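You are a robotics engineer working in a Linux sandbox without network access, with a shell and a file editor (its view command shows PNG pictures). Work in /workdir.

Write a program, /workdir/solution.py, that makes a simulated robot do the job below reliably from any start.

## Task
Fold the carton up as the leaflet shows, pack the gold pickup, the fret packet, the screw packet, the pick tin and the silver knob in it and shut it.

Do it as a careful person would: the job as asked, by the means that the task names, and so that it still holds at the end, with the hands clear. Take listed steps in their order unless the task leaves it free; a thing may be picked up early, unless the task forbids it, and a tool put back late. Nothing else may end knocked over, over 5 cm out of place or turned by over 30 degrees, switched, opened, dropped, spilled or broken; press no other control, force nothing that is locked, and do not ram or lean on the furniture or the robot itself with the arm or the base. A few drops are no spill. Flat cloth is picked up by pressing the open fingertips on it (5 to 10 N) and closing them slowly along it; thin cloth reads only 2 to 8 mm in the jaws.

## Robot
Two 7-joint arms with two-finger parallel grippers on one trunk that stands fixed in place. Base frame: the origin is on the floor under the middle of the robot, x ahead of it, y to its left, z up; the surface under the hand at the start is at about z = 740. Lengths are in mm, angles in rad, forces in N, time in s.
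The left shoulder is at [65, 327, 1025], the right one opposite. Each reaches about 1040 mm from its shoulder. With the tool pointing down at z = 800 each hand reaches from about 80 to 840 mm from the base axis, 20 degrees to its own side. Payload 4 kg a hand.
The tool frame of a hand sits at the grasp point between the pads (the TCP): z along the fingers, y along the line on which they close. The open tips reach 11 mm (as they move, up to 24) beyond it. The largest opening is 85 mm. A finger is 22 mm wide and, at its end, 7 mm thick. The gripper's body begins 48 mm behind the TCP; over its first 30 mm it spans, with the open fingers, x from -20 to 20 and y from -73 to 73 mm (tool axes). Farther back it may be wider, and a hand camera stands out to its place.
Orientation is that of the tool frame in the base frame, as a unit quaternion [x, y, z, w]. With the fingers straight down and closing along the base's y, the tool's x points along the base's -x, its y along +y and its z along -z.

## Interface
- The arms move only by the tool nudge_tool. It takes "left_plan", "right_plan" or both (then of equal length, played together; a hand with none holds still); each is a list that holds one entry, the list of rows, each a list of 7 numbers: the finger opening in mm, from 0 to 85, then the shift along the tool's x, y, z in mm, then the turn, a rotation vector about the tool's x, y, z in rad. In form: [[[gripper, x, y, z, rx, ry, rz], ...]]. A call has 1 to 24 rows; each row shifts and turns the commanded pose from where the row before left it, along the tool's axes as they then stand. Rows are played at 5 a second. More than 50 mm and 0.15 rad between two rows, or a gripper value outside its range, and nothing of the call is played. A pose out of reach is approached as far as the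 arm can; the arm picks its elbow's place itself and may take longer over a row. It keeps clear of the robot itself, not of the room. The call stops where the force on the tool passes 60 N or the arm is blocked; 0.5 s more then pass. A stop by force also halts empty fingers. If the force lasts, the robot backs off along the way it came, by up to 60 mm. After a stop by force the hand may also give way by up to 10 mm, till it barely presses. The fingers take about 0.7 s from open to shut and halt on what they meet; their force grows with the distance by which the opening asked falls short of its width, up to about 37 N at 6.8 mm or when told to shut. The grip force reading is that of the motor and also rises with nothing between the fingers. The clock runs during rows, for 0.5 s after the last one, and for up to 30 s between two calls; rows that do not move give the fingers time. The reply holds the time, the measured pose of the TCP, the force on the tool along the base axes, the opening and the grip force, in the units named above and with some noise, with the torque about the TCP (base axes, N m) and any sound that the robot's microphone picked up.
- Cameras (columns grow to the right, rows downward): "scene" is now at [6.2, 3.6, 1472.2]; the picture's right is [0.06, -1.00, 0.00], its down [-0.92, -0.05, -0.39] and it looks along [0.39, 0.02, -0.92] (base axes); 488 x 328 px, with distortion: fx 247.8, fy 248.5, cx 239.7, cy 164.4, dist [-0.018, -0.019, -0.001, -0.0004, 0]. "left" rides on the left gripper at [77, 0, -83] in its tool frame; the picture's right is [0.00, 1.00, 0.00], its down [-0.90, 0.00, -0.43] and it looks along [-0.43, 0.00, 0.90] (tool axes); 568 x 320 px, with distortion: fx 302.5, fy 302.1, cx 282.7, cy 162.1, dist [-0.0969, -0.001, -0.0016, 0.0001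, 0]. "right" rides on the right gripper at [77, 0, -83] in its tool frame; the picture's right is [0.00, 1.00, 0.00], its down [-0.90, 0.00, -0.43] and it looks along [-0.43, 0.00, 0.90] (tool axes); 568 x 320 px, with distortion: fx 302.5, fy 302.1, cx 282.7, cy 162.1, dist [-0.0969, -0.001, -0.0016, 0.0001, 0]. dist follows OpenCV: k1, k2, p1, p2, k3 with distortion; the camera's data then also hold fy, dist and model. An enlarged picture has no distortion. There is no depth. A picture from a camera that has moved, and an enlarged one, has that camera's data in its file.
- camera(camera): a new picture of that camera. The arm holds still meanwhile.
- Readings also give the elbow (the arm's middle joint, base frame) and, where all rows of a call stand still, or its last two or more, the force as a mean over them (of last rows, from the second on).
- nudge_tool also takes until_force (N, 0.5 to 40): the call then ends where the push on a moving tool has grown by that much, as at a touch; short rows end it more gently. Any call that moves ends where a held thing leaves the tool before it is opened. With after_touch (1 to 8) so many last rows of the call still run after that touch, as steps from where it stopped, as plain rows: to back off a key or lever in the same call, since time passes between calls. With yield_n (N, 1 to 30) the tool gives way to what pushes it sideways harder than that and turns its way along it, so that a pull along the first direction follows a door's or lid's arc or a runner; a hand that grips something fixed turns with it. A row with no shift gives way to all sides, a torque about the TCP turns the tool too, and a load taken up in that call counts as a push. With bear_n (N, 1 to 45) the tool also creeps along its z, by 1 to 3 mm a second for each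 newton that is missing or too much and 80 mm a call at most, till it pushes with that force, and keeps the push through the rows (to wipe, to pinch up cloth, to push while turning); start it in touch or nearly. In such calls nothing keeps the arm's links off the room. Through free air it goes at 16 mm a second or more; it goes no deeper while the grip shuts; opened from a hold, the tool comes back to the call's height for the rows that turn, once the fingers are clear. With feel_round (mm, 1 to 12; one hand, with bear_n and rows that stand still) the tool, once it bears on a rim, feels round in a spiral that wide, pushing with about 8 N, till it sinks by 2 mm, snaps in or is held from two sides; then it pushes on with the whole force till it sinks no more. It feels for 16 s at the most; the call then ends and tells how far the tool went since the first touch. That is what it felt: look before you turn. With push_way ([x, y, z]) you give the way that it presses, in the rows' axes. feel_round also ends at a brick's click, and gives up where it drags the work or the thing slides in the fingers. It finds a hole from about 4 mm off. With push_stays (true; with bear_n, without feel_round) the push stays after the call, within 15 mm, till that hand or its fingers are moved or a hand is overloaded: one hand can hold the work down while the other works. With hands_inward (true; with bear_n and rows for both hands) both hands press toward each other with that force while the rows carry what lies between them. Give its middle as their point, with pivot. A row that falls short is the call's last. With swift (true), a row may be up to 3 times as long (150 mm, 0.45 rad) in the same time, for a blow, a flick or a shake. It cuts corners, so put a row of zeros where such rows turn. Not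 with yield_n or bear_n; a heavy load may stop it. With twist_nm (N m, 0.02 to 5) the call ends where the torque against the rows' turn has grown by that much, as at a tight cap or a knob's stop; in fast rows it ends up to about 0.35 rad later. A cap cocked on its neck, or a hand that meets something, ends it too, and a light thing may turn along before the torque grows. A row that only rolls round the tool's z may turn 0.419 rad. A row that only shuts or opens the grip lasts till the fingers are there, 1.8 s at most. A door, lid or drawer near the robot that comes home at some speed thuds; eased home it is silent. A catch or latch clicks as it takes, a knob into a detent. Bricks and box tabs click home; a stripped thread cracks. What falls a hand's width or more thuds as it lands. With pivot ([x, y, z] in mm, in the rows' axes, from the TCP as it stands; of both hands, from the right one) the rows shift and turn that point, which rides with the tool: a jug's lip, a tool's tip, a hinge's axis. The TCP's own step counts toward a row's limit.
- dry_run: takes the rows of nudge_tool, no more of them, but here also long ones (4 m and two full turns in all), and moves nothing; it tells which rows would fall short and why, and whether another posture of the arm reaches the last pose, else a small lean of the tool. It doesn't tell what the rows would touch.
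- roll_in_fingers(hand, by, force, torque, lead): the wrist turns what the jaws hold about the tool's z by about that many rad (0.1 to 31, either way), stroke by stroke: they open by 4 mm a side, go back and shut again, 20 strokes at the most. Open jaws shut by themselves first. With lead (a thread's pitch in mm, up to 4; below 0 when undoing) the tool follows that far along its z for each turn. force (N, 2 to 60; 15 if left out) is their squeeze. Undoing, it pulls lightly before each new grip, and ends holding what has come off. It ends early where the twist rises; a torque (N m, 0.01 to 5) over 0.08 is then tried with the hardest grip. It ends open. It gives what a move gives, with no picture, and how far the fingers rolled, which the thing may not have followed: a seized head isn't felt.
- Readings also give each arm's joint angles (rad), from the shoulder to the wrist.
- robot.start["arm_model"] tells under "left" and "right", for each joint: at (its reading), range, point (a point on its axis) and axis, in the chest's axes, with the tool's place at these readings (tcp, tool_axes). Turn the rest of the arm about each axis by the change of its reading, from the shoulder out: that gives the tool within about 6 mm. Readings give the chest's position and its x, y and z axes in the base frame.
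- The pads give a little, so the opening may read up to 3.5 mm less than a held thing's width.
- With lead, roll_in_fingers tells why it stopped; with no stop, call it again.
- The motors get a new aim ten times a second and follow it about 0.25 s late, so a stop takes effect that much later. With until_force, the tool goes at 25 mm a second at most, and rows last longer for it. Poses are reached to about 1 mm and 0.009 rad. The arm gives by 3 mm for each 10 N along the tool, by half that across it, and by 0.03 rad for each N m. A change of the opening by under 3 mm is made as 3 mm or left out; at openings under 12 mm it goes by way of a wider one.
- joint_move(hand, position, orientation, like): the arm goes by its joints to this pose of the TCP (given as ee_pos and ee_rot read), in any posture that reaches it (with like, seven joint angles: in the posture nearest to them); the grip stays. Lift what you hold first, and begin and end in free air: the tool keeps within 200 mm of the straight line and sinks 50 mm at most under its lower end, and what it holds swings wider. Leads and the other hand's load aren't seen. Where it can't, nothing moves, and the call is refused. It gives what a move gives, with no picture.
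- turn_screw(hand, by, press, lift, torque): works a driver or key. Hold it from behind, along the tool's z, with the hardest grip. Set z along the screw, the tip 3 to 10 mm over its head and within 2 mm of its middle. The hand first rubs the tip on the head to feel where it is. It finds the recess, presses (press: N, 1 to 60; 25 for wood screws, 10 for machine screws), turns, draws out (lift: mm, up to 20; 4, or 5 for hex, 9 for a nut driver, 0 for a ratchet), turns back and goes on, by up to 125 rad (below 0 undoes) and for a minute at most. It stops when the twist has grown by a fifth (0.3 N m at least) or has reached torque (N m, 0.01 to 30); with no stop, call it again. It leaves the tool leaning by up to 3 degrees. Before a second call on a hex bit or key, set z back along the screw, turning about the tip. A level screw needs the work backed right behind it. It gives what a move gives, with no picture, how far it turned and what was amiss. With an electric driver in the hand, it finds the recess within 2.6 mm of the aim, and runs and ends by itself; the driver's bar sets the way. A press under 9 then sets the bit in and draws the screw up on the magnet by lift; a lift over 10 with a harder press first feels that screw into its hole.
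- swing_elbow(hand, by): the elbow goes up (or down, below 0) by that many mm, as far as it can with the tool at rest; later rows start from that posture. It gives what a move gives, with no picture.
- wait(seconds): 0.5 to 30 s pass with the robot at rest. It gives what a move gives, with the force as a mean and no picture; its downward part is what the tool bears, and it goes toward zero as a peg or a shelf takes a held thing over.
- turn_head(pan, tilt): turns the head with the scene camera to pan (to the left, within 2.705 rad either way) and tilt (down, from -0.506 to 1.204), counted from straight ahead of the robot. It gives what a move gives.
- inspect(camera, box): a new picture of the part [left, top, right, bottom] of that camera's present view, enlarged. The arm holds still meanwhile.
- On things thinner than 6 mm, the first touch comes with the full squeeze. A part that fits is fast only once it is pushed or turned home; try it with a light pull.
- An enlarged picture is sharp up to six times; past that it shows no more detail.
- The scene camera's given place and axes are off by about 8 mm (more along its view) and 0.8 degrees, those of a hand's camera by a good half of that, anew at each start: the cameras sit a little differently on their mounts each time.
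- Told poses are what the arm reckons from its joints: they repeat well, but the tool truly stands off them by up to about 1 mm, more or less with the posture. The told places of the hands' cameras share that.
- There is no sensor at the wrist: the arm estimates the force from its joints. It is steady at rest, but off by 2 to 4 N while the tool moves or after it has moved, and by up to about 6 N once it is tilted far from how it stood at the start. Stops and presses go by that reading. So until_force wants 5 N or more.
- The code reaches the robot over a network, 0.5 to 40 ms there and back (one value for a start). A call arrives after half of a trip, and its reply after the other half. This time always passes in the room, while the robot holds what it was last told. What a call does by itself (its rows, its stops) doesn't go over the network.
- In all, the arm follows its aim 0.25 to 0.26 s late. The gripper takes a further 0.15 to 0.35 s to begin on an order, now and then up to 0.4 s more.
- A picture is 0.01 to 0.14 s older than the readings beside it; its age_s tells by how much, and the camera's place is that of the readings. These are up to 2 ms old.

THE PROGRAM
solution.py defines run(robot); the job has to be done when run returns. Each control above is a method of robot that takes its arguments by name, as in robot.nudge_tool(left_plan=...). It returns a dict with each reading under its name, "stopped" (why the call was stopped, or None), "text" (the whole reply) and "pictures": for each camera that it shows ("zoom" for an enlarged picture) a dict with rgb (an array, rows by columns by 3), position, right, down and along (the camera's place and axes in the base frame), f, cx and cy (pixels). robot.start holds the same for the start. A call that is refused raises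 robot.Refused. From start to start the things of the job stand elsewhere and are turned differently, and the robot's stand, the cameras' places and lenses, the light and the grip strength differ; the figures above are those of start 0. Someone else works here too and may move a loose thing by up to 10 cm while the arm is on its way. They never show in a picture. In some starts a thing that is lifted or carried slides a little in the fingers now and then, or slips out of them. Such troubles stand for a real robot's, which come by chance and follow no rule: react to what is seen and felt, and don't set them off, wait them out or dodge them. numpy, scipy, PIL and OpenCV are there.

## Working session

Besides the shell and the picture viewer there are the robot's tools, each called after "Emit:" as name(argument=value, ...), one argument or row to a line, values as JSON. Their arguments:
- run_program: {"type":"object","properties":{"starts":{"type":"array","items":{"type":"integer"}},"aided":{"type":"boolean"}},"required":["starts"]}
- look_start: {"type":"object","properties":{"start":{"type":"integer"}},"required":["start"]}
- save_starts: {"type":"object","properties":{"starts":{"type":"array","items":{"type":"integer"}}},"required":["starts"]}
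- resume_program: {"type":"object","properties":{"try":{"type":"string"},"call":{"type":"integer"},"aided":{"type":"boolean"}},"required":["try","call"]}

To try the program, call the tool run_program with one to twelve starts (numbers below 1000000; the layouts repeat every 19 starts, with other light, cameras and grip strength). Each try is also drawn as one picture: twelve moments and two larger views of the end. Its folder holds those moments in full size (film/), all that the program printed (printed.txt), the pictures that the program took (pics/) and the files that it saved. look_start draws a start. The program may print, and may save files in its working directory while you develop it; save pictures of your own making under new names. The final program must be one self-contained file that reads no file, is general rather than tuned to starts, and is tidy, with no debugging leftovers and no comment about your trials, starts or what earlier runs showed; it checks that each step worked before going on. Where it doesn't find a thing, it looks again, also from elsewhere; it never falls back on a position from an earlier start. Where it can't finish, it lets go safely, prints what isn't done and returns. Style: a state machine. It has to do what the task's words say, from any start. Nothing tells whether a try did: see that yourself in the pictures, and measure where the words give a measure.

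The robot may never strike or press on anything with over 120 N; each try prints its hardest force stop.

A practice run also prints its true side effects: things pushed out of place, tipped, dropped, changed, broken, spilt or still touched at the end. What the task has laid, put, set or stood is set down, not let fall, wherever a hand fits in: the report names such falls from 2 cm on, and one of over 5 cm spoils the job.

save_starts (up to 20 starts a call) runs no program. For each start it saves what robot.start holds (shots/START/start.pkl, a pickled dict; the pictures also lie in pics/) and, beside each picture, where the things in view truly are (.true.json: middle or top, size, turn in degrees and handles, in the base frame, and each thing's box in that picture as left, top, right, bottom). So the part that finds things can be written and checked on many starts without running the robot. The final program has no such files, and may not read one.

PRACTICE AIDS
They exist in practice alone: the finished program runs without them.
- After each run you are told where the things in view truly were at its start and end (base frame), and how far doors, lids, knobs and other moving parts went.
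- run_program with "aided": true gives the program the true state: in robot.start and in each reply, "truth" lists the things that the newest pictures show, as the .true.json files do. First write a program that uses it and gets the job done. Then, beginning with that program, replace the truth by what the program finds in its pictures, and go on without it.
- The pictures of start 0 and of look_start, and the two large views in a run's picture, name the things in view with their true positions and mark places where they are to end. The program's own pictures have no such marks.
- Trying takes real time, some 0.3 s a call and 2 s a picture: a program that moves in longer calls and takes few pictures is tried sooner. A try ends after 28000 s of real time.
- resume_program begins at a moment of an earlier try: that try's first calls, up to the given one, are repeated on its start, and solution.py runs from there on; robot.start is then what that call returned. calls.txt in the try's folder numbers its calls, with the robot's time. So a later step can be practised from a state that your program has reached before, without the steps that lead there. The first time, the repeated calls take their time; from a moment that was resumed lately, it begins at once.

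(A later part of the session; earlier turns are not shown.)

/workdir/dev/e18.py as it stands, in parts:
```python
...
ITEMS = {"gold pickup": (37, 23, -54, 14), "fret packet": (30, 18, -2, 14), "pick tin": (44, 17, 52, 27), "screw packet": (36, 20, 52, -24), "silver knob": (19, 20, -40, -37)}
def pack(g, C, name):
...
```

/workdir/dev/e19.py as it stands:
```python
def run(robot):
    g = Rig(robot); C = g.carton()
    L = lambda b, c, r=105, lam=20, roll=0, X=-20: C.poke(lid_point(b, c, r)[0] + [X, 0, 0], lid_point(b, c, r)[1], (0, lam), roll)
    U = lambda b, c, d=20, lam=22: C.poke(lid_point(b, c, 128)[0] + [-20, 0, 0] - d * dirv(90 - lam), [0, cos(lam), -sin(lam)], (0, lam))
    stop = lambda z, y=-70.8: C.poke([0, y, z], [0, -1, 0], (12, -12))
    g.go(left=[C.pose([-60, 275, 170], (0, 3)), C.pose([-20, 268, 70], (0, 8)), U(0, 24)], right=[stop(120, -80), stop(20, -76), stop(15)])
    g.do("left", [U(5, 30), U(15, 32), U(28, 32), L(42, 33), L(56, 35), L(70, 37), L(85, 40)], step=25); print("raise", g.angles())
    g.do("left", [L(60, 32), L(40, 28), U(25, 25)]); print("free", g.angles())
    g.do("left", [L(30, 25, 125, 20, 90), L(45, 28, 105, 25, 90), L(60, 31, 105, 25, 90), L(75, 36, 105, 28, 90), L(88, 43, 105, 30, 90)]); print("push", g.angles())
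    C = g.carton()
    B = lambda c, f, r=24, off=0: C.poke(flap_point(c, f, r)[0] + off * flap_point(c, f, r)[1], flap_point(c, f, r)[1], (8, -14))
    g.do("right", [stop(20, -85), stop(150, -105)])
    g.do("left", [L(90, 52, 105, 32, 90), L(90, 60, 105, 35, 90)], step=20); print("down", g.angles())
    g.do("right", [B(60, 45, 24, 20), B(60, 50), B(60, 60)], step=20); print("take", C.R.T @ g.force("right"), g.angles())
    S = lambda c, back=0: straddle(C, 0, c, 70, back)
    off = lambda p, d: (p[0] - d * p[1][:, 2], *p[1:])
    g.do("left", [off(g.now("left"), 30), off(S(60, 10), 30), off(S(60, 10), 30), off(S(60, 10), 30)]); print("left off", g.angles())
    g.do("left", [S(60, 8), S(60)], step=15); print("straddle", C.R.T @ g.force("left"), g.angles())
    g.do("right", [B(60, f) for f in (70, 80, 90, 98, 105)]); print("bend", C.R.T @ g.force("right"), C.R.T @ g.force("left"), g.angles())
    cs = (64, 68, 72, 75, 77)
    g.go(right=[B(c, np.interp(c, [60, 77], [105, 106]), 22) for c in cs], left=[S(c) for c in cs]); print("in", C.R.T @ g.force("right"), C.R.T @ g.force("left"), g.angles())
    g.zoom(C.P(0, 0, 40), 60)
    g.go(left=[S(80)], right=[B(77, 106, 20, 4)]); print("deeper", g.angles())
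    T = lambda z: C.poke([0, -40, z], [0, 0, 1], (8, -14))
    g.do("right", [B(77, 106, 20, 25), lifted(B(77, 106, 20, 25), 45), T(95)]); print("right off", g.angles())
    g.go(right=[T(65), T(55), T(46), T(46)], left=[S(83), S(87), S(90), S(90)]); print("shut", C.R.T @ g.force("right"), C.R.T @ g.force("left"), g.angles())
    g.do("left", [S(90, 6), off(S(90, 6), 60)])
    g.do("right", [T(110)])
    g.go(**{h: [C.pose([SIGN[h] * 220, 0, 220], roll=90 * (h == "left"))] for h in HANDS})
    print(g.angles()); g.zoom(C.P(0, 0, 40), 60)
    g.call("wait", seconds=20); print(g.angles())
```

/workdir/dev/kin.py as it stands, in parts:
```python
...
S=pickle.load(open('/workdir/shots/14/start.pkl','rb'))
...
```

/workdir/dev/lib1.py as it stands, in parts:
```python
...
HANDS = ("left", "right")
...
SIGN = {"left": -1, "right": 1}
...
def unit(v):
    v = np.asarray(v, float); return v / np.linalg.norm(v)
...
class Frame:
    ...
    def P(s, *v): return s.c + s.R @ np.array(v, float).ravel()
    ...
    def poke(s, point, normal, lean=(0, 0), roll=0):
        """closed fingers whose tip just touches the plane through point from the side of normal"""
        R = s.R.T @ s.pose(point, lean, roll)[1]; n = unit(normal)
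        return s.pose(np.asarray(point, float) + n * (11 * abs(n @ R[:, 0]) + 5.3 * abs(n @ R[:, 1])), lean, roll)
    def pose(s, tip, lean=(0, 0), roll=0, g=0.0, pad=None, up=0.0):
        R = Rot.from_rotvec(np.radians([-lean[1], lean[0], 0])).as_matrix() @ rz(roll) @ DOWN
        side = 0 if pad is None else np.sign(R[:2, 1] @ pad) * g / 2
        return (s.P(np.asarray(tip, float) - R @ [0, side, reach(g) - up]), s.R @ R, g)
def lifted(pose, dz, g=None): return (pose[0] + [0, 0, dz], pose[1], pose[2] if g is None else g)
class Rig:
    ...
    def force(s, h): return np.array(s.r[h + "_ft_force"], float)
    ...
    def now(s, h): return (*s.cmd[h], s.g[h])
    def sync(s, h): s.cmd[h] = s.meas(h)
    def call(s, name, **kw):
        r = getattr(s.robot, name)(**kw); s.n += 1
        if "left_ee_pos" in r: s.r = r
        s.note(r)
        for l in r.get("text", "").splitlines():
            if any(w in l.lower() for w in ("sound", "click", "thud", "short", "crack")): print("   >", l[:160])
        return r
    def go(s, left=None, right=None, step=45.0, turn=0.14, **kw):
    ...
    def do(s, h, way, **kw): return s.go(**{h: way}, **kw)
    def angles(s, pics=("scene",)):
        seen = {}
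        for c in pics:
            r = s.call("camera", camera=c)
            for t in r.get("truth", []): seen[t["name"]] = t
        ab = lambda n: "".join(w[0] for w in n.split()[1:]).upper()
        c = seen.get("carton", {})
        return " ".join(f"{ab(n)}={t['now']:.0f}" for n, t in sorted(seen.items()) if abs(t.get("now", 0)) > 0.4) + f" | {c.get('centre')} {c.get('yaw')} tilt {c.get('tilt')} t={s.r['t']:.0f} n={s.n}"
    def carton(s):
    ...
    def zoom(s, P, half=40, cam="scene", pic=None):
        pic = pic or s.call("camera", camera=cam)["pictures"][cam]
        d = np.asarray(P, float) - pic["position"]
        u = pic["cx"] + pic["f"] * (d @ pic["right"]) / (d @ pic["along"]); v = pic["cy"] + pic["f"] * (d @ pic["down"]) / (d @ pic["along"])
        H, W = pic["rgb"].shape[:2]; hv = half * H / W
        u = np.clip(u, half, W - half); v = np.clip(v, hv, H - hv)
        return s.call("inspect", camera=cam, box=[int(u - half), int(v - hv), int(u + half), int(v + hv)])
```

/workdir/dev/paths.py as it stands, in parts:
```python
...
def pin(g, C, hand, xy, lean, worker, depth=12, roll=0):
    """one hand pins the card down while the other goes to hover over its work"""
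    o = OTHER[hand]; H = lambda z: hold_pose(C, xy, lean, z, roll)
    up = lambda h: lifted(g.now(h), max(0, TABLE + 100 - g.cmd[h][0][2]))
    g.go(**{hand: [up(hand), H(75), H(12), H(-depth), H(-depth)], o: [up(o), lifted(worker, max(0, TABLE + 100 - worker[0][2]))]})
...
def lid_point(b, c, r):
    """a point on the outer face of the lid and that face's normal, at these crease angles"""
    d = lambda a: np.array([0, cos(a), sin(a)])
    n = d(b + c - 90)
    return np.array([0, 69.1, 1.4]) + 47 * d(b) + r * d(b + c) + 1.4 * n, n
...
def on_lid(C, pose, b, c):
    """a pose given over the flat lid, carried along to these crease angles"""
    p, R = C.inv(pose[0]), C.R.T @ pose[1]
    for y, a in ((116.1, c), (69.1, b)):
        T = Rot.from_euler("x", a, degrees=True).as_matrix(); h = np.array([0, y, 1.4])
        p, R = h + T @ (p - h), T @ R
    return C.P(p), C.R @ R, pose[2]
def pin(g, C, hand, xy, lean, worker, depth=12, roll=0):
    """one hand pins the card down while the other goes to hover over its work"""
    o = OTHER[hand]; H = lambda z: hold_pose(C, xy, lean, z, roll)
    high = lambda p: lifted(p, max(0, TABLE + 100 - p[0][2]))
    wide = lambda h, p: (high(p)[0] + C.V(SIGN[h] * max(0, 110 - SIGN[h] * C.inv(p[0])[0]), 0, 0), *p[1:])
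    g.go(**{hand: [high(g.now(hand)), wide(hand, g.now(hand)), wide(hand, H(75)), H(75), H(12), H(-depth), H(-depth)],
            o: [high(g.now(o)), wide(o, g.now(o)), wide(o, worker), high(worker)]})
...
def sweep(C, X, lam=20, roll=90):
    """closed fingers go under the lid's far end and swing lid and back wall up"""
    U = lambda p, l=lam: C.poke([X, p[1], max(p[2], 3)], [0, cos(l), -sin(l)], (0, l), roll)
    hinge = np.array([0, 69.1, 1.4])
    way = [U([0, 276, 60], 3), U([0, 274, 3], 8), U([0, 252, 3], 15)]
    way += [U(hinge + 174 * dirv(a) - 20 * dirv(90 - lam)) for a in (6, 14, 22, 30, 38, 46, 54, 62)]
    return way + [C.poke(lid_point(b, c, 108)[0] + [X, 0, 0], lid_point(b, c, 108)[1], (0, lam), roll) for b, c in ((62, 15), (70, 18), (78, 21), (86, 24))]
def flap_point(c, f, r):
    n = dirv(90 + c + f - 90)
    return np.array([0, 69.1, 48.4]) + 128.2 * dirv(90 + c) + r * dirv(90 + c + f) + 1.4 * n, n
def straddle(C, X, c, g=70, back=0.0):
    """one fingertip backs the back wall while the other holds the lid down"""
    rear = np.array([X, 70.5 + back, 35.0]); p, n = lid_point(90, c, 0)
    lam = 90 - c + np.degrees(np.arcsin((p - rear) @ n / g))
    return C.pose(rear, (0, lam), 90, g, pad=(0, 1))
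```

```bash
cd /workdir; python - <<'EOF'
s=open('dev/e19.py').read()
a=s.index('    T = lambda z: C.poke([0, -40'); b=s.index('    g.go(**{h: [C.pose([SIGN[h] * 220, 0, 220], roll')
s=s[:a]+'''    T = lambda z, y=-42: C.poke([0, y, z], [0, 0, 1], (8, -14))
    g.do("right", [B(77, 106, 20, 25), T(110, -90)]); print("right off", g.angles())
    g.do("left", [S(83), S(87), S(90), S(92), S(92)]); print("shut", C.R.T @ g.force("left"), g.angles())
    g.do("left", [S(88, 6), off(S(88, 6), 60), C.pose([-200, 90, 200], roll=90)]); print("left off", g.angles())
    g.do("right", [T(100), T(60), T(45), T(45)]); print("press", C.R.T @ g.force("right"), g.angles())
    g.do("right", [T(110)])
'''+s[b:]
open('dev/e19.py','w').write(s)
EOF
cat dev/lib1.py dev/paths.py dev/e19.py > solution.py;python dev/mock.py 377 178 -87 20
```

```text
t 51.800000000000004 calls 41
```

Emit:
resume_program(
  try="runs/032_start14",
  call=159,
  aided=true,
)

```text
start 14: the program ran to its end; ended at 364 s after 41 calls; force stops 0; side effects: none; picture: runs/033_start14/film.png
truly, at the start (base frame, mm): carton middle [511.0, 166.0, 741.0], turned -82.0 degrees; gold pickup middle [638.0, -194.0, 751.0], turned -97.0 degrees; carton inside top [512.0, 167.0, 743.0], turned -82.0 degrees; fret packet middle [576.0, -67.0, 749.0], turned 77.0 degrees; screw packet middle [324.0, -63.0, 750.0], turned -50.0 degrees; pick tin middle [418.0, -87.0, 748.0], turned 30.0 degrees; silver knob middle [441.0, -157.0, 750.0], turned 164.0 degrees; carton left side middle [492.0, 290.0, 741.0], turned to 0.0 degrees (shut 90.0, open 0.0); carton front wall middle [419.0, 153.0, 741.0], turned to -0.0 degrees (shut 90.0, open 0.0); carton back wall middle [602.0, 180.0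, 741.0], turned to -0.0 degrees (shut 90.0, open 0.0); carton wall top middle [392.0, 149.0, 741.0], turned to -0.0 degrees (shut 90.0, open 0.0); carton left front ear middle [399.0, 276.0, 741.0], turned to -0.0 degrees (shut 90.0, open 0.0); carton left back ear middle [584.0, 303.0, 741.0], turned to 0.0 degrees (shut 90.0, open 0.0); carton inner wall middle [366.0, 145.0, 741.0], turned to 0.0 degrees (shut 90.0, open 0.0); carton right side middle [529.0, 43.0, 741.0], turned to 0.0 degrees (shut 90.0, open 0.0); carton lid middle [689.0, 193.0, 741.0], turned to -0.0 degrees (shut 90.0, open 0.0)
truly, at the end (base frame, mm): carton middle [377.0, 178.0, 741.0], turned -87.0 degrees; gold pickup middle [387.0, 231.0, 754.0], turned -87.0 degrees; carton inside top [379.0, 178.0, 743.0], turned -87.0 degrees; fret packet middle [390.0, 180.0, 752.0], turned -175.0 degrees; screw packet middle [354.0, 124.0, 753.0], turned 3.0 degrees; pick tin middle [406.0, 127.0, 751.0], turned 34.0 degrees; silver knob middle [338.0, 214.0, 753.0], turned 167.0 degrees; carton right side middle [382.0, 76.0, 765.0], turned to 88.8 degrees (shut 90.0, open 0.0); carton left side middle [372.0, 280.0, 765.0], turned to 88.7 degrees (shut 90.0, open 0.0); carton right back ear middle [444.0, 105.0, 765.0], turned to 95.8 degrees (shut 90.0, open 0.0); carton left back ear middle [436.0, 257.0, 766.0], turned to 95.5 degrees (shut 90.0, open 0.0); carton right front ear middle [315.0, 102.0, 766.0], turned to 89.6 degrees (shut 90.0, open 0.0); carton left lid wing middle [530.0, 281.0, 796.0], turned to 95.1 degrees (shut 90.0, open 0.0); carton right lid wing middle [540.0, 92.0, 796.0], turned to 98.9 degrees (shut 90.0, open 0.0); carton wall top middle [311.0, 174.0, 789.0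], turned to 79.5 degrees (shut 90.0, open 0.0); carton inner wall middle [315.0, 175.0, 767.0], turned to 99.5 degrees (shut 90.0, open 0.0)
truly, parts that move: carton left side turns from 90 (shut) to 0 (open) degrees: 0 at the start, 0 to 88.9 on the way, 88.7 at the end; carton front wall turns from 90 (shut) to 0 (open) degrees: -0 at the start, -0 to 90.5 on the way, 89.5 at the end; carton back wall turns from 90 (shut) to 0 (open) degrees: -0 at the start, -0.1 to 15.1 on the way, 0 at the end; carton wall top turns from 90 (shut) to 0 (open) degrees: -0 at the start, -0 to 81 on the way, 79.5 at the end; carton left front ear turns from 90 (shut) to 0 (open) degrees: -0 at the start, -0 to -0 on the way, -0 at the end; carton left back ear turns from 90 (shut) to 0 (open) degrees: 0 at the start, 0 to 163.4 on the way, 95.5 at the end; carton inner wall turns from 90 (shut) to 0 (open) degrees: 0 at the start, 0 to 108.1 on the way, 99.5 at the end; carton right side turns from 90 (shut) to 0 (open) degrees: 0 at the start, 0 to 88.9 on the way, 88.8 at the end
raise FW=90 IW=100 LBE=96 LS=89 L=43 LF=48 RBE=96 RLW=99 RS=89 WT=80 | [377.0, 178.0, 741.0] -87.0 tilt 0 t=315 n=4
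free FW=90 IW=100 LLW=95 LS=89 L=38 LF=46 RBE=96 RLW=99 RS=89 WT=80 | [377.0, 178.0, 741.0] -87.0 tilt 0 t=317 n=6
push FW=90 IW=100 LBE=96 LS=89 L=38 LF=46 RBE=96 RLW=99 RS=89 WT=80 | [377.0, 178.0, 741.0] -87.0 tilt 0 t=322 n=8
down FW=90 IW=100 LBE=96 LS=89 L=38 RBE=96 RLW=99 RS=89 WT=80 | [377.0, 178.0, 741.0] -87.0 tilt 0 t=325 n=12
take [ 0.4  0.6 -0.2] FW=90 IW=100 LBE=96 LS=89 L=38 RBE=96 RLW=99 RS=89 WT=80 | [377.0, 178.0, 741.0] -87.0 tilt 0 t=327 n=14
left off FW=90 IW=100 LBE=96 LS=89 L=38 RBE=96 RLW=99 RS=89 WT=80 | [377.0, 178.0, 741.0] -87.0 tilt 0 t=329 n=16
straddle [ 1.1 -1.6 -0.9] FW=90 IW=100 LBE=96 LS=89 L=38 RBE=96 RLW=99 RS=89 WT=80 | [377.0, 178.0, 741.0] -87.0 tilt 0 t=330 n=18
bend [ 1.2  0.9 -0.3] [ 1.1 -1.5 -0.9] FW=90 IW=100 LBE=96 LS=89 L=38 RBE=96 RLW=99 RS=89 WT=80 | [377.0, 178.0, 741.0] -87.0 tilt 0 t=332 n=20
in [ 0.4  0.3 -0.9] [-0.2 -0.3 -0.9] FW=90 IW=100 LBE=96 LLW=95 LS=89 L=38 RBE=96 RLW=99 RS=89 WT=80 | [377.0, 178.0, 741.0] -87.0 tilt 0 t=333 n=22
deeper FW=90 IW=100 LBE=96 LLW=95 LS=89 L=38 RBE=96 RLW=99 RS=89 WT=80 | [377.0, 178.0, 741.0] -87.0 tilt 0 t=334 n=26
right off FW=90 IW=100 LBE=96 LS=89 L=38 RBE=96 RLW=99 RS=89 WT=80 | [377.0, 178.0, 741.0] -87.0 tilt 0 t=335 n=28
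shut [-0.1 -0.7 -0.5] FW=90 IW=100 LBE=96 LS=89 L=38 RBE=96 RLW=99 RS=89 WT=80 | [377.0, 178.0, 741.0] -87.0 tilt 0 t=337 n=30
left off FW=90 IW=100 LBE=96 LS=89 L=38 LF=46 RBE=96 RLW=99 RS=89 WT=80 | [377.0, 178.0, 741.0] -87.0 tilt 0 t=339 n=32
press [ 0.   0.1 -1.1] FW=90 IW=100 LBE=96 LS=89 L=38 LF=46 RBE=96 RLW=99 RS=89 WT=80 | [377.0, 178.0, 741.0] -87.0 tilt 0 t=341 n=34
FW=90 IW=100 LBE=96 LLW=95 LS=89 RBE=96 RLW=99 RS=89 WT=80 | [377.0, 178.0, 741.0] -87.0 tilt 0 t=344 n=37
FW=90 IW=100 LBE=96 LLW=95 LS=89 RBE=96 RLW=99 RS=89 WT=80 | [377.0, 178.0, 741.0] -87.0 tilt 0 t=364 n=41
```

```bash
cd /workdir; sed -n 122,132p runs/032_start14/calls.txt; python - <<'EOF'
e18=open('dev/e18.py').read(); e19=open('dev/e19.py').read()
items=e18[e18.index('ITEMS ='):e18.index('def run')]
close=e19[e19.index('    g.do("right", [stop(20, -85)'):]
open('dev/e20.py','w').write(items+'''
def raise_lid(g, C):
    W = lambda gg, up=0: lifted(C.pose([-97.2, 185, 13], lean=(0, 25), g=gg), up)
    pin(g, C, "right", (45, -20), (15, -12), W(30, 50), depth=12)
    g.do("left", [W(30, 50), W(30), W(30)] + [W(0)] * 3 + [on_lid(C, W(0), b, 0) for b in (8, 16, 24, 32, 40, 48, 55, 62)]); print("pinch", C.R.T @ g.force("left"), g.angles())
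    g.call("wait", seconds=2)
    g.do("left", [on_lid(C, W(30), 62, 0)] * 3 + [on_lid(C, W(30, 60), 62, 0)]); print("free", g.angles())
    S = sweep(C, -30, 22, 0)
    g.do("left", [C.pose([-100, 200, 190]), C.pose([-60, 290, 150], (0, 2)), C.pose([-30, 292, 25], (0, 10))] + S[4:7], step=40); print("sweep", C.R.T @ g.force("left"), g.angles())
    for a, b in ((7, 11), (11, 15)):
        g.do("left", S[a:b], step=25); print("sweep", b, C.R.T @ g.force("left"), g.angles())
    g.call("wait", seconds=3)
    g.do("left", S[:6:-1] + [C.pose([-90, 235, 90], (0, 8)), C.pose([-190, 225, 110])])
    g.go(**{h: [lifted(g.now(h), 80 * (h == "right")), C.pose([SIGN[h] * 220, 50, 220], roll=90 * (h == "left"))] for h in HANDS})
    print(g.angles())
def shut(g, C):
    L = lambda b, c, r=105, lam=20, roll=90, X=-20: C.poke(lid_point(b, c, r)[0] + [X, 0, 0], lid_point(b, c, r)[1], (0, lam), roll)
    stop = lambda z, y=-70.8: C.poke([0, y, z], [0, -1, 0], (12, -12))
    S = sweep(C, -20, 24, 90)
    g.go(left=[C.pose([-190, 235, 110], (0, 8), 90), C.pose([-20, 240, 90], (0, 15), 90), S[7]], right=[stop(120, -80), stop(20, -76), stop(15)])
    g.do("left", S[8:11] + [L(62, 12, 105, 25), L(75, 16, 105, 25), L(88, 22, 105, 28), L(90, 33, 105, 30), L(90, 43, 105, 30)], step=25); print("push", g.angles())
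    C = g.carton()
    B = lambda c, f, r=24, off=0: C.poke(flap_point(c, f, r)[0] + off * flap_point(c, f, r)[1], flap_point(c, f, r)[1], (8, -14))
'''+close+'''
def run(robot):
    g = Rig(robot)
    raise_lid(g, g.carton()); C = g.carton()
    for name in ITEMS: pack(g, C, name)
    g.go(right=[C.pose([220, 0, 170])]); print(g.angles())
    shut(g, g.carton())
''')
EOF
cat dev/lib1.py dev/paths.py dev/e20.py > solution.py;python dev/mock.py 410 183 -89 20
```

```text
122 225.3 s nudge_tool
123 225.3 s camera
124 227.8 s nudge_tool
125 227.9 s camera
126 229.9 s nudge_tool
127 230.0 s camera
128 230.0 s camera
129 233.3 s nudge_tool
130 235.0 s nudge_tool
131 235.1 s camera
132 236.2 s nudge_tool
t 120.20000000000005 calls 72
```

Emit:
resume_program(
  try="runs/032_start14",
  call=127,
  aided=true,
)

```text
start 14: the program ran to its end; ended at 370 s after 72 calls; force stops 1, the hardest at 71 N; side effects: pick tin was let fall 4 cm into its place; picture: runs/034_start14/film.png
truly, at the start (base frame, mm): carton middle [511.0, 166.0, 741.0], turned -82.0 degrees; gold pickup middle [638.0, -194.0, 751.0], turned -97.0 degrees; carton inside top [512.0, 167.0, 743.0], turned -82.0 degrees; fret packet middle [576.0, -67.0, 749.0], turned 77.0 degrees; screw packet middle [324.0, -63.0, 750.0], turned -50.0 degrees; pick tin middle [418.0, -87.0, 748.0], turned 30.0 degrees; silver knob middle [441.0, -157.0, 750.0], turned 164.0 degrees; carton left side middle [492.0, 290.0, 741.0], turned to 0.0 degrees (shut 90.0, open 0.0); carton front wall middle [419.0, 153.0, 741.0], turned to -0.0 degrees (shut 90.0, open 0.0); carton back wall middle [602.0, 180.0, 741.0], turned to -0.0 degrees (shut 90.0, open 0.0); carton wall top middle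 [392.0, 149.0, 741.0], turned to -0.0 degrees (shut 90.0, open 0.0); carton left front ear middle [399.0, 276.0, 741.0], turned to -0.0 degrees (shut 90.0, open 0.0); carton left back ear middle [584.0, 303.0, 741.0], turned to 0.0 degrees (shut 90.0, open 0.0); carton inner wall middle [366.0, 145.0, 741.0], turned to 0.0 degrees (shut 90.0, open 0.0); carton right side middle [529.0, 43.0, 741.0], turned to 0.0 degrees (shut 90.0, open 0.0); carton lid middle [689.0, 193.0, 741.0], turned to -0.0 degrees (shut 90.0, open 0.0)
truly, at the end (base frame, mm): carton middle [404.0, 198.0, 741.0], turned -81.0 degrees; gold pickup middle [419.0, 237.0, 754.0], turned -86.0 degrees; carton inside top [406.0, 198.0, 743.0], turned -81.0 degrees; fret packet middle [423.0, 186.0, 752.0], turned -178.0 degrees; screw packet middle [387.0, 130.0, 753.0], turned 5.0 degrees; pick tin middle [440.0, 140.0, 751.0], turned 37.0 degrees; silver knob middle [368.0, 222.0, 753.0], turned 169.0 degrees; carton left lid wing middle [461.0, 305.0, 842.0], turned to 90.1 degrees (shut 90.0, open 0.0); carton right lid wing middle [491.0, 116.0, 842.0], turned to 97.8 degrees (shut 90.0, open 0.0); carton lid flap middle [473.0, 209.0, 919.0], turned to 36.8 degrees (shut 90.0, open 0.0); carton right side middle [420.0, 98.0, 765.0], turned to 90.8 degrees (shut 90.0, open 0.0); carton left side middle [388.0, 299.0, 765.0], turned to 88.9 degrees (shut 90.0, open 0.0); carton left back ear middle [458.0, 283.0, 765.0], turned to 88.7 degrees (shut 90.0, open 0.0); carton right back ear middle [481.0, 135.0, 765.0], turned to 89.9 degrees (shut 90.0, open 0.0); carton right front ear middle [350.0, 117.0, 765.0], turned to 89.6 degrees (shut 90.0, open 0.0); carton lid middle [494.0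, 212.0, 841.0], turned to 46.7 degrees (shut 90.0, open 0.0)
truly, parts that move: carton left side turns from 90 (shut) to 0 (open) degrees: 0 at the start, 0 to 88.9 on the way, 88.9 at the end; carton front wall turns from 90 (shut) to 0 (open) degrees: -0 at the start, -0 to 90.5 on the way, 89.5 at the end; carton back wall turns from 90 (shut) to 0 (open) degrees: -0 at the start, -0.1 to 90.8 on the way, 50.5 at the end; carton wall top turns from 90 (shut) to 0 (open) degrees: -0 at the start, -0 to 81 on the way, 79.4 at the end; carton left front ear turns from 90 (shut) to 0 (open) degrees: -0 at the start, -0 to -0 on the way, -0 at the end; carton left back ear turns from 90 (shut) to 0 (open) degrees: 0 at the start, 0 to 163.4 on the way, 88.7 at the end; carton inner wall turns from 90 (shut) to 0 (open) degrees: 0 at the start, 0 to 108.1 on the way, 99.6 at the end; carton right side turns from 90 (shut) to 0 (open) degrees: 0 at the start, 0 to 91.6 on the way, 90.8 at the end
sweep 15 [-3.8  9.8 -1.4] BW=91 FW=90 IW=100 LLW=90 L=15 LF=47 RBE=96 RS=89 WT=80 | [410.0, 187.0, 741.0] -87.0 tilt 0 t=254 n=13
LBE=95 LLW=90 LS=89 LF=47 RBE=96 RLW=97 RS=89 WT=80 | [408.0, 185.0, 741.0] -86.0 tilt 0 t=265 n=17
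gold pickup -7.0 36.7 36.7 [-2.7 -3.  14.1]
fret packet -103.0 30.0 30.0 [-2.2 -1.9 15.8]
  STOP stopped in row 12 (right hand): the force on the tool passed its limit at 71 N (the readings are fro
pick tin 0 43.7 43.7 [-0.8 -1.5  2.6]
screw packet -50.0 36.1 36.1 [1.9 2.1 3.4]
silver knob 0 18.5 18.5 [ 0.9 -1.1 -1.9]
LBE=95 LLW=90 LS=89 LF=47 RBE=96 RLW=98 RS=91 WT=79 | [404.0, 197.0, 741.0] -81.0 tilt 0 t=322 n=35
push BW=91 FW=90 IW=100 LBE=95 LS=89 L=41 LF=46 RBE=96 RLW=98 RS=91 WT=79 | [404.0, 197.0, 741.0] -81.0 tilt 0 t=328 n=39
down BW=91 FW=90 IW=100 LBE=95 LS=89 L=58 LF=44 RBE=96 RLW=98 RS=91 WT=79 | [404.0, 197.0, 741.0] -81.0 tilt 0 t=330 n=43
take [ 1.1 -0.3  1.3] BW=89 FW=90 IW=100 LBE=95 LS=89 L=62 LF=51 RBE=96 RLW=98 RS=91 WT=79 | [404.0, 197.0, 741.0] -81.0 tilt 0 t=332 n=45
left off BW=88 FW=90 IW=100 LBE=95 LS=89 L=63 LF=51 RBE=96 RLW=98 RS=91 WT=79 | [404.0, 197.0, 741.0] -81.0 tilt 0 t=334 n=47
straddle [ 0.6 -1.4 -0.8] BW=88 FW=90 IW=100 LBE=95 LS=89 L=63 LF=51 RBE=96 RLW=98 RS=91 WT=79 | [404.0, 197.0, 741.0] -81.0 tilt 0 t=335 n=49
bend [ 1.2 -4.3  1.6] [ 1.   1.6 -1.7] BW=84 FW=90 IW=100 LBE=90 LS=89 L=70 LF=70 RBE=92 RLW=98 RS=91 WT=79 | [404.0, 197.0, 741.0] -81.0 tilt 0 t=337 n=51
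in [ 1.9 -9.3 15.4] [-0.9  3.6  2.3] BW=86 FW=90 IW=100 LBE=89 LS=89 L=79 LF=73 RBE=89 RLW=98 RS=91 WT=79 | [404.0, 198.0, 741.0] -81.0 tilt 0 t=339 n=53
deeper BW=86 FW=89 IW=100 LBE=89 LLW=90 LS=89 L=79 LF=73 RBE=89 RLW=98 RS=91 WT=79 | [404.0, 198.0, 741.0] -81.0 tilt 0 t=340 n=57
right off BW=90 FW=90 IW=100 LBE=90 LLW=90 LS=89 L=77 LF=48 RBE=90 RLW=98 RS=91 WT=79 | [404.0, 198.0, 741.0] -81.0 tilt 0 t=341 n=59
shut [-1.3  0.4  7.5] BW=90 FW=90 IW=100 LBE=90 LLW=90 LS=89 L=86 LF=29 RBE=90 RLW=98 RS=91 WT=79 | [404.0, 198.0, 741.0] -81.0 tilt 0 t=342 n=61
left off FW=90 IW=100 LBE=89 LLW=90 LS=89 L=47 LF=37 RBE=90 RLW=98 RS=91 WT=79 | [404.0, 198.0, 741.0] -81.0 tilt 0 t=345 n=63
press [ 0.1  0.8 -0.4] BW=50 FW=90 IW=100 LBE=89 LS=89 L=47 LF=37 RBE=90 RLW=98 RS=91 WT=79 | [404.0, 198.0, 741.0] -81.0 tilt 0 t=346 n=65
LBE=89 LLW=90 LS=89 L=47 LF=37 RBE=90 RLW=98 RS=91 WT=79 | [404.0, 198.0, 741.0] -81.0 tilt 0 t=349 n=68
LBE=89 LLW=90 LS=89 L=47 LF=37 RBE=90 RLW=98 RS=91 WT=79 | [404.0, 198.0, 741.0] -81.0 tilt 0 t=370 n=72
```

```bash
cd /workdir; cat >> dev/paths.py <<'EOF'
def resync(g):
    for h in HANDS:
        if g.force(h)[2] > 4:
            g.do(h, [lifted(g.now(h), 30), lifted(g.now(h), 40), lifted(g.now(h), 40)]); g.sync(h); print("resynced", h)
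EOF
sed -i 's/    g = Rig(robot)$/    g = Rig(robot); resync(g)/' dev/e20.py; cat dev/lib1.py dev/paths.py dev/e20.py > solution.py; grep -n resync solution.py; head -6 runs/034_start14/printed.txt
```

```text
247:def resync(g):
250:            g.do(h, [lifted(g.now(h), 30), lifted(g.now(h), 40), lifted(g.now(h), 40)]); g.sync(h); print("resynced", h)
308:    g = Rig(robot); resync(g)
pinch [  0.5   0.1 -10.9] BW=63 FW=90 IW=100 LBE=95 LLW=90 RBE=96 RS=89 WT=80 | [411.0, 184.0, 742.0] -89.0 tilt 0 t=240 n=4
free BW=20 FW=90 IW=100 LBE=95 LLW=90 LS=89 RBE=96 RS=89 WT=80 | [412.0, 184.0, 741.0] -89.0 tilt 0 t=245 n=7
sweep [ 0.6 -1.  -0.8] BW=31 FW=90 IW=100 LLW=90 L=1 LF=47 RBE=96 RS=89 WT=80 | [412.0, 185.0, 741.0] -89.0 tilt 0 t=250 n=9
sweep 11 [ 1.   0.2 -0.3] BW=58 FW=90 IW=100 LLW=90 L=7 LF=47 RBE=96 RS=89 WT=80 | [412.0, 185.0, 741.0] -89.0 tilt 0 t=252 n=11
sweep 15 [-3.8  9.8 -1.4] BW=91 FW=90 IW=100 LLW=90 L=15 LF=47 RBE=96 RS=89 WT=80 | [410.0, 187.0, 741.0] -87.0 tilt 0 t=254 n=13
LBE=95 LLW=90 LS=89 LF=47 RBE=96 RLW=97 RS=89 WT=80 | [408.0, 185.0, 741.0] -86.0 tilt 0 t=265 n=17
```

Emit:
resume_program(
  try="runs/032_start14",
  call=127,
  aided=true,
)

```text
start 14: the program ran to its end; ended at 372 s after 73 calls; force stops 0; side effects: none; picture: runs/035_start14/film.png
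truly, at the start (base frame, mm): carton middle [511.0, 166.0, 741.0], turned -82.0 degrees; gold pickup middle [638.0, -194.0, 751.0], turned -97.0 degrees; carton inside top [512.0, 167.0, 743.0], turned -82.0 degrees; fret packet middle [576.0, -67.0, 749.0], turned 77.0 degrees; screw packet middle [324.0, -63.0, 750.0], turned -50.0 degrees; pick tin middle [418.0, -87.0, 748.0], turned 30.0 degrees; silver knob middle [441.0, -157.0, 750.0], turned 164.0 degrees; carton left side middle [492.0, 290.0, 741.0], turned to 0.0 degrees (shut 90.0, open 0.0); carton front wall middle [419.0, 153.0, 741.0], turned to -0.0 degrees (shut 90.0, open 0.0); carton back wall middle [602.0, 180.0, 741.0], turned to -0.0 degrees (shut 90.0, open 0.0); carton wall top middle [392.0, 149.0, 741.0], turned to -0.0 degrees (shut 90.0, open 0.0); carton left front ear middle [399.0, 276.0, 741.0], turned to -0.0 degrees (shut 90.0, open 0.0); carton left back ear middle [584.0, 303.0, 741.0], turned to 0.0 degrees (shut 90.0, open 0.0); carton inner wall middle [366.0, 145.0, 741.0], turned to 0.0 degrees (shut 90.0, open 0.0); carton right side middle [529.0, 43.0, 741.0], turned to 0.0 degrees (shut 90.0, open 0.0); carton lid middle [689.0, 193.0, 741.0], turned to -0.0 degrees (shut 90.0, open 0.0)
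truly, at the end (base frame, mm): carton middle [430.0, 194.0, 741.0], turned -82.0 degrees; gold pickup middle [440.0, 241.0, 754.0], turned -85.0 degrees; carton inside top [431.0, 194.0, 743.0], turned -82.0 degrees; fret packet middle [446.0, 191.0, 752.0], turned -173.0 degrees; screw packet middle [412.0, 134.0, 753.0], turned 5.0 degrees; pick tin middle [462.0, 137.0, 751.0], turned 37.0 degrees; silver knob middle [390.0, 224.0, 753.0], turned 170.0 degrees; carton left lid wing middle [489.0, 299.0, 841.0], turned to 90.3 degrees (shut 90.0, open 0.0); carton right lid wing middle [514.0, 110.0, 841.0], turned to 97.3 degrees (shut 90.0, open 0.0); carton lid flap middle [497.0, 203.0, 918.0], turned to 36.6 degrees (shut 90.0, open 0.0); carton left side middle [416.0, 295.0, 765.0], turned to 88.9 degrees (shut 90.0, open 0.0); carton right side middle [443.0, 93.0, 765.0], turned to 88.9 degrees (shut 90.0, open 0.0); carton left front ear middle [355.0, 257.0, 766.0], turned to 89.6 degrees (shut 90.0, open 0.0); carton left back ear middle [485.0, 277.0, 765.0], turned to 89.2 degrees (shut 90.0, open 0.0); carton right back ear middle [506.0, 128.0, 765.0], turned to 88.4 degrees (shut 90.0, open 0.0); carton lid middle [519.0, 206.0, 841.0], turned to 48.2 degrees (shut 90.0, open 0.0)
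truly, parts that move: carton left side turns from 90 (shut) to 0 (open) degrees: 0 at the start, 0 to 88.9 on the way, 88.9 at the end; carton front wall turns from 90 (shut) to 0 (open) degrees: -0 at the start, -0 to 89.7 on the way, 89.5 at the end; carton back wall turns from 90 (shut) to 0 (open) degrees: -0 at the start, -0.1 to 90.7 on the way, 49.8 at the end; carton wall top turns from 90 (shut) to 0 (open) degrees: -0 at the start, -0 to 79.5 on the way, 78.9 at the end; carton left front ear turns from 90 (shut) to 0 (open) degrees: -0 at the start, -0 to 89.6 on the way, 89.6 at the end; carton left back ear turns from 90 (shut) to 0 (open) degrees: 0 at the start, 0 to 95.3 on the way, 89.2 at the end; carton inner wall turns from 90 (shut) to 0 (open) degrees: 0 at the start, 0 to 100.1 on the way, 100.1 at the end; carton right side turns from 90 (shut) to 0 (open) degrees: 0 at the start, 0 to 88.9 on the way, 88.9 at the end
W=90 LS=89 LF=47 RBE=96 RLW=97 RS=89 | [408.0, 184.0, 741.0] -87.0 tilt 0 t=266 n=18
gold pickup -7.0 36.7 36.7 [ 0.6 -0.9 -1.2]
fret packet -103.0 30.0 30.0 [-0.6  0.  -0.6]
pick tin 0 43.7 43.7 [ 0.2 -0.4  1.8]
screw packet -50.0 36.1 36.1 [-0.2  0.9 -0.1]
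silver knob 0 18.5 18.5 [-0.7 -0.9 -0.1]
LBE=95 LLW=90 LS=89 LF=47 RBE=96 RLW=98 RS=89 WT=80 | [406.0, 190.0, 741.0] -84.0 tilt 0 t=324 n=36
push BW=91 FW=90 IW=100 LBE=95 LFE=90 LLW=90 LS=89 L=41 LF=45 RBE=96 RLW=98 RS=89 WT=80 | [405.0, 190.0, 741.0] -84.0 tilt 0 t=330 n=40
down BW=91 FW=90 IW=100 LBE=95 LFE=90 LLW=90 LS=89 L=59 LF=44 RBE=96 RLW=98 RS=89 WT=80 | [404.0, 190.0, 741.0] -84.0 tilt 0 t=332 n=44
take [-0.8 -1.5  0.9] BW=90 FW=90 IW=100 LBE=95 LFE=90 LLW=90 LS=89 L=60 LF=50 RBE=96 RLW=98 RS=89 WT=80 | [404.0, 190.0, 741.0] -84.0 tilt 0 t=334 n=46
left off BW=90 FW=90 IW=100 LBE=95 LFE=90 LLW=90 LS=89 L=61 LF=50 RBE=96 RLW=98 RS=89 WT=80 | [404.0, 190.0, 741.0] -84.0 tilt 0 t=336 n=48
straddle [ 1.1 -0.8 -0.4] BW=90 FW=90 IW=100 LBE=95 LFE=90 LLW=90 LS=89 L=61 LF=50 RBE=96 RLW=98 RS=89 WT=80 | [404.0, 190.0, 741.0] -84.0 tilt 0 t=338 n=50
bend [ 1.6 -5.1  2.1] [ 1.2  2.4 -1.7] BW=84 FW=90 IW=100 LBE=90 LFE=90 LLW=90 LS=89 L=70 LF=69 RBE=89 RLW=98 RS=89 WT=80 | [405.0, 190.0, 741.0] -84.0 tilt 0 t=339 n=52
in [-0.  -8.9  6.5] [ 1.1  4.3 -0.5] BW=86 FW=90 IW=100 LBE=89 LFE=90 LLW=90 LS=89 L=82 LF=65 RBE=89 RLW=98 RS=89 | [407.0, 190.0, 741.0] -84.0 tilt 0 t=342 n=54
deeper BW=88 FW=90 IW=100 LBE=89 LFE=90 LLW=90 LS=89 L=81 LF=65 RBE=89 RLW=98 RS=89 WT=79 | [407.0, 190.0, 741.0] -84.0 tilt 0 t=342 n=58
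right off BW=90 FW=90 IW=100 LBE=90 LFE=90 LLW=90 LS=89 L=78 LF=48 RBE=90 RLW=98 RS=89 WT=79 | [406.0, 190.0, 741.0] -84.0 tilt 0 t=344 n=60
shut [-0.8 -0.3  8.6] BW=90 FW=90 IW=100 LBE=90 LFE=90 LLW=90 LS=89 L=86 LF=28 RBE=90 RLW=98 RS=89 WT=79 | [406.0, 190.0, 741.0] -84.0 tilt 0 t=345 n=62
  STOP stopped in row 3 (left hand): the held thing left the tool; the commanded pose is now the measured o
left off BW=84 FW=90 IW=100 LBE=90 LFE=90 LLW=90 LS=89 L=68 LF=36 RBE=89 RLW=98 RS=89 WT=79 | [406.0, 190.0, 741.0] -84.0 tilt 0 t=346 n=64
press [ 4.  -3.4  9.4] BW=87 FW=90 IW=100 LBE=89 LFE=90 LLW=90 LS=89 L=90 LF=19 RBE=89 RLW=97 RS=89 WT=79 | [430.0, 194.0, 741.0] -82.0 tilt 0 t=348 n=66
LBE=89 LFE=90 LLW=90 LS=89 L=48 LF=37 RBE=88 RLW=97 RS=89 | [430.0, 194.0, 741.0] -82.0 tilt 0 t=351 n=69
LBE=89 LFE=90 LLW=90 LS=89 L=48 LF=37 RBE=88 RLW=97 RS=89 | [430.0, 194.0, 741.0] -82.0 tilt 0 t=372 n=73
```

```bash
cd /workdir; sed -n 160,166p runs/035_start14/calls.txt; cat >> dev/paths.py <<'EOF'
def touch(C, point, normal, lean=(0, 0), roll=0):
    """closed fingers whose leading tip edge lies on this point of a face"""
    R = C.R.T @ C.pose(point, lean, roll)[1]; n = unit(normal)
    s = lambda v: np.clip(n @ v / 0.1, -1, 1)
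    return C.pose(np.asarray(point, float) + 11 * s(R[:, 0]) * R[:, 0] + 5.3 * s(R[:, 1]) * R[:, 1] * (abs(n @ R[:, 1]) > 0.3), lean, roll)
EOF
cat > dev/e21.py <<'EOF'
def shut(g, C):
    L = lambda b, c, r=105, lam=20, roll=90, X=-20: C.poke(lid_point(b, c, r)[0] + [X, 0, 0], lid_point(b, c, r)[1], (0, lam), roll)
    stop = lambda z, y=-70.8: C.poke([0, y, z], [0, -1, 0], (12, -12))
    S = sweep(C, -20, 24, 90)
    g.go(left=[C.pose([-190, 235, 110], (0, 8), 90), C.pose([-20, 240, 90], (0, 15), 90), S[7]], right=[stop(120, -80), stop(20, -76), stop(15)])
    g.do("left", S[8:11] + [L(62, 12, 105, 25), L(75, 16, 105, 25), L(88, 22, 105, 28), L(90, 33, 105, 30), L(90, 43, 105, 30)], step=25); print("push", g.angles())
    C = g.carton()
    E = lambda y, z: touch(C, [0, y, z], [0, -1, 0], (0, -10))
    B = lambda c, f, r=27, off=0, dy=0: E(*(flap_point(c, f, r)[0] + off * flap_point(c, f, r)[1] + [0, dy, 0])[1:])
    g.do("right", [stop(20, -85), stop(150, -105)])
    g.do("left", [L(90, 52, 105, 32, 90), L(90, 60, 105, 35, 90)], step=20); print("down", g.angles())
    g.do("right", [B(60, 45, 27, 20), B(60, 50), B(60, 62)], step=20); print("take", C.R.T @ g.force("right"), g.angles())
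    S = lambda c, back=0: straddle(C, 0, c, 70, back)
    off = lambda p, d: (p[0] - d * p[1][:, 2], *p[1:])
    g.do("left", [off(g.now("left"), 30), off(S(60, 10), 30), off(S(60, 10), 30), off(S(60, 10), 30), S(60, 8), S(60, 4), S(60)]); print("straddle", C.R.T @ g.force("left"), g.angles())
    fs = (70, 80, 90, 98, 106); dy = lambda f: (f - 60) / 46 * 4
    g.go(right=[B(60, f, dy=dy(f)) for f in fs], left=[S(60, -dy(f) * 0.7) for f in fs]); print("bend", C.R.T @ g.force("right"), C.R.T @ g.force("left"), g.angles())
    cs = (64, 68, 71, 74)
    g.go(right=[B(c, 106, dy=4) for c in cs], left=[S(c, -3) for c in cs]); print("in", C.R.T @ g.force("right"), C.R.T @ g.force("left"), g.angles())
    g.go(left=[S(78, -3), S(82, -3), S(82, -3)], right=[E(-51, 55), E(-53, 54), E(-53, 54)]); print("deeper", C.R.T @ g.force("right"), C.R.T @ g.force("left"), g.angles())
    T = lambda z, y=-42: C.poke([0, y, z], [0, 0, 1], (8, -14))
    g.go(right=[E(-62, 57), E(-80, 60), T(110, -90)], left=[S(82, 0)]); print("right off", g.angles())
    g.do("left", [S(85), S(88), S(91), S(94), S(94)]); print("shut", C.R.T @ g.force("left"), g.angles())
    for _ in range(2): g.do("left", [S(86, 6), off(S(86, 6), 60), C.pose([-200, 90, 200], roll=90)][_:])
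    print("left off", g.angles())
    g.do("right", [T(100), T(60), T(45), T(45)]); print("press", C.R.T @ g.force("right"), g.angles())
    g.do("right", [T(110)])
    g.go(**{h: [C.pose([SIGN[h] * 220, 0, 220], roll=90 * (h == "left"))] for h in HANDS})
    print(g.angles()); g.zoom(C.P(0, 0, 40), 60)
    g.call("wait", seconds=15); print(g.angles())
def run(robot):
    g = Rig(robot)
    shut(g, g.carton())
EOF
cat dev/lib1.py dev/paths.py dev/e21.py > solution.py;python dev/mock.py 406 190 -84 18
```

```text
160 320.1 s nudge_tool
161 322.2 s nudge_tool
162 324.3 s nudge_tool
163 324.3 s camera
164 324.4 s camera
165 327.3 s nudge_tool
166 330.2 s nudge_tool
t 43.8 calls 34
```

Emit:
resume_program(
  try="runs/035_start14",
  call=163,
  aided=true,
)

```text
start 14: the program ran to its end; ended at 370 s after 34 calls; force stops 0; side effects: none; picture: runs/036_start14/film.png
truly, at the start (base frame, mm): carton middle [511.0, 166.0, 741.0], turned -82.0 degrees; gold pickup middle [638.0, -194.0, 751.0], turned -97.0 degrees; carton inside top [512.0, 167.0, 743.0], turned -82.0 degrees; fret packet middle [576.0, -67.0, 749.0], turned 77.0 degrees; screw packet middle [324.0, -63.0, 750.0], turned -50.0 degrees; pick tin middle [418.0, -87.0, 748.0], turned 30.0 degrees; silver knob middle [441.0, -157.0, 750.0], turned 164.0 degrees; carton left side middle [492.0, 290.0, 741.0], turned to 0.0 degrees (shut 90.0, open 0.0); carton front wall middle [419.0, 153.0, 741.0], turned to -0.0 degrees (shut 90.0, open 0.0); carton back wall middle [602.0, 180.0, 741.0], turned to -0.0 degrees (shut 90.0, open 0.0); carton wall top middle [392.0, 149.0, 741.0], turned to -0.0 degrees (shut 90.0, open 0.0); carton left front ear middle [399.0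, 276.0, 741.0], turned to -0.0 degrees (shut 90.0, open 0.0); carton left back ear middle [584.0, 303.0, 741.0], turned to 0.0 degrees (shut 90.0, open 0.0); carton inner wall middle [366.0, 145.0, 741.0], turned to 0.0 degrees (shut 90.0, open 0.0); carton right side middle [529.0, 43.0, 741.0], turned to 0.0 degrees (shut 90.0, open 0.0); carton lid middle [689.0, 193.0, 741.0], turned to -0.0 degrees (shut 90.0, open 0.0)
truly, at the end (base frame, mm): carton middle [405.0, 190.0, 741.0], turned -84.0 degrees; carton inside top [407.0, 190.0, 743.0], turned -84.0 degrees; carton right side middle [415.0, 89.0, 765.0], turned to 89.5 degrees (shut 90.0, open 0.0); carton right lid wing middle [419.0, 96.0, 768.0], turned to 97.8 degrees (shut 90.0, open 0.0); carton left lid wing middle [399.0, 287.0, 768.0], turned to 90.3 degrees (shut 90.0, open 0.0); carton left side middle [395.0, 291.0, 765.0], turned to 89.5 degrees (shut 90.0, open 0.0); carton right back ear middle [478.0, 122.0, 765.0], turned to 89.6 degrees (shut 90.0, open 0.0); carton right front ear middle [347.0, 111.0, 765.0], turned to 89.6 degrees (shut 90.0, open 0.0); carton left back ear middle [463.0, 272.0, 765.0], turned to 89.5 degrees (shut 90.0, open 0.0); carton left front ear middle [332.0, 255.0, 765.0], turned to 89.6 degrees (shut 90.0, open 0.0); carton lid middle [411.0, 191.0, 786.0], turned to 93.7 degrees (shut 90.0, open 0.0); carton wall top middle [339.0, 183.0, 789.0], turned to 79.5 degrees (shut 90.0, open 0.0); carton inner wall middle [343.0, 184.0, 767.0], turned to 99.5 degrees (shut 90.0, open 0.0); carton lid flap middle [347.0, 184.0, 764.0], turned to 86.3 degrees (shut 90.0, open 0.0); carton front wall middle [336.0, 183.0, 765.0], turned to 89.5 degrees (shut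 90.0, open 0.0); carton back wall middle [474.0, 197.0, 765.0], turned to 88.7 degrees (shut 90.0, open 0.0)
truly, parts that move: carton left side turns from 90 (shut) to 0 (open) degrees: 0 at the start, 0 to 89.5 on the way, 89.5 at the end; carton front wall turns from 90 (shut) to 0 (open) degrees: -0 at the start, -0 to 89.5 on the way, 89.5 at the end; carton back wall turns from 90 (shut) to 0 (open) degrees: -0 at the start, -0.1 to 90.7 on the way, 88.7 at the end; carton wall top turns from 90 (shut) to 0 (open) degrees: -0 at the start, -0 to 79.5 on the way, 79.5 at the end; carton left front ear turns from 90 (shut) to 0 (open) degrees: -0 at the start, -0 to 89.6 on the way, 89.6 at the end; carton left back ear turns from 90 (shut) to 0 (open) degrees: 0 at the start, 0 to 95.3 on the way, 89.5 at the end; carton inner wall turns from 90 (shut) to 0 (open) degrees: 0 at the start, 0 to 99.5 on the way, 99.5 at the end; carton right side turns from 90 (shut) to 0 (open) degrees: 0 at the start, 0 to 89.5 on the way, 89.5 at the end
push BW=91 FW=90 IW=100 LBE=95 LFE=90 LLW=90 LS=89 L=41 LF=47 RBE=96 RLW=98 RS=89 WT=80 | [404.0, 190.0, 741.0] -84.0 tilt 0 t=331 n=4
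down BW=91 FW=90 IW=100 LBE=95 LFE=90 LLW=90 LS=89 L=59 LF=46 RBE=96 RLW=98 RS=89 WT=80 | [404.0, 190.0, 741.0] -84.0 tilt 0 t=333 n=8
take [ 1.2 -2.1  1.8] BW=90 FW=90 IW=100 LBE=95 LFE=90 LLW=90 LS=89 L=60 LF=63 RBE=96 RLW=98 RS=89 WT=80 | [404.0, 190.0, 741.0] -84.0 tilt 0 t=335 n=10
straddle [-0.1  0.  -0.9] BW=90 FW=90 IW=100 LBE=95 LFE=90 LLW=90 LS=89 L=60 LF=62 RBE=96 RLW=98 RS=89 WT=80 | [404.0, 190.0, 741.0] -84.0 tilt 0 t=337 n=12
bend [ 1.8 -3.5  1.3] [-0.8  3.7 -1.3] BW=85 FW=90 IW=100 LBE=95 LFE=90 LLW=90 LS=89 L=66 LF=102 RBE=96 RLW=98 RS=89 WT=80 | [404.0, 190.0, 741.0] -84.0 tilt 0 t=339 n=14
in [ 0.  -3.4  1.3] [ 0.4  3.  -1.7] BW=87 FW=90 IW=100 LBE=95 LFE=90 LLW=90 LS=89 L=77 LF=106 RBE=95 RLW=98 RS=89 WT=80 | [404.0, 190.0, 741.0] -84.0 tilt 0 t=340 n=16
deeper [ 2.5 -4.4  0. ] [0.4 4.  0.6] BW=87 FW=90 IW=100 LBE=91 LFE=90 LLW=90 LS=89 L=82 LF=93 RBE=91 RLW=98 RS=89 WT=80 | [407.0, 190.0, 741.0] -84.0 tilt 0 t=342 n=18
right off BW=89 FW=90 IW=100 LBE=91 LFE=90 LLW=90 LS=89 L=82 LF=95 RBE=91 RLW=98 RS=89 WT=80 | [406.0, 190.0, 741.0] -84.0 tilt 0 t=343 n=20
shut [-0.5  1.1  2.9] BW=90 FW=90 IW=100 LBE=92 LFE=90 LLW=90 LS=89 L=92 LF=89 RBE=92 RLW=98 RS=89 WT=80 | [405.0, 190.0, 741.0] -84.0 tilt 0 t=345 n=22
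left off BW=89 FW=90 IW=100 LBE=90 LFE=90 LLW=90 LS=89 L=93 LF=86 RBE=90 RLW=98 RS=89 WT=80 | [405.0, 190.0, 741.0] -84.0 tilt 0 t=350 n=25
press [ 1.  -1.1  0.6] BW=89 FW=90 IW=100 LBE=90 LFE=90 LLW=90 LS=90 L=94 LF=86 RBE=90 RLW=98 RS=90 WT=80 | [405.0, 190.0, 741.0] -84.0 tilt 0 t=352 n=27
BW=89 FW=90 IW=100 LBE=90 LFE=90 LLW=90 LS=90 L=94 LF=86 RBE=90 RLW=98 RS=90 WT=80 | [405.0, 190.0, 741.0] -84.0 tilt 0 t=354 n=30
BW=89 FW=90 IW=100 LBE=90 LFE=90 LLW=90 LS=90 L=94 LF=86 RBE=90 RLW=98 RS=90 WT=80 | [405.0, 190.0, 741.0] -84.0 tilt 0 t=370 n=34
```

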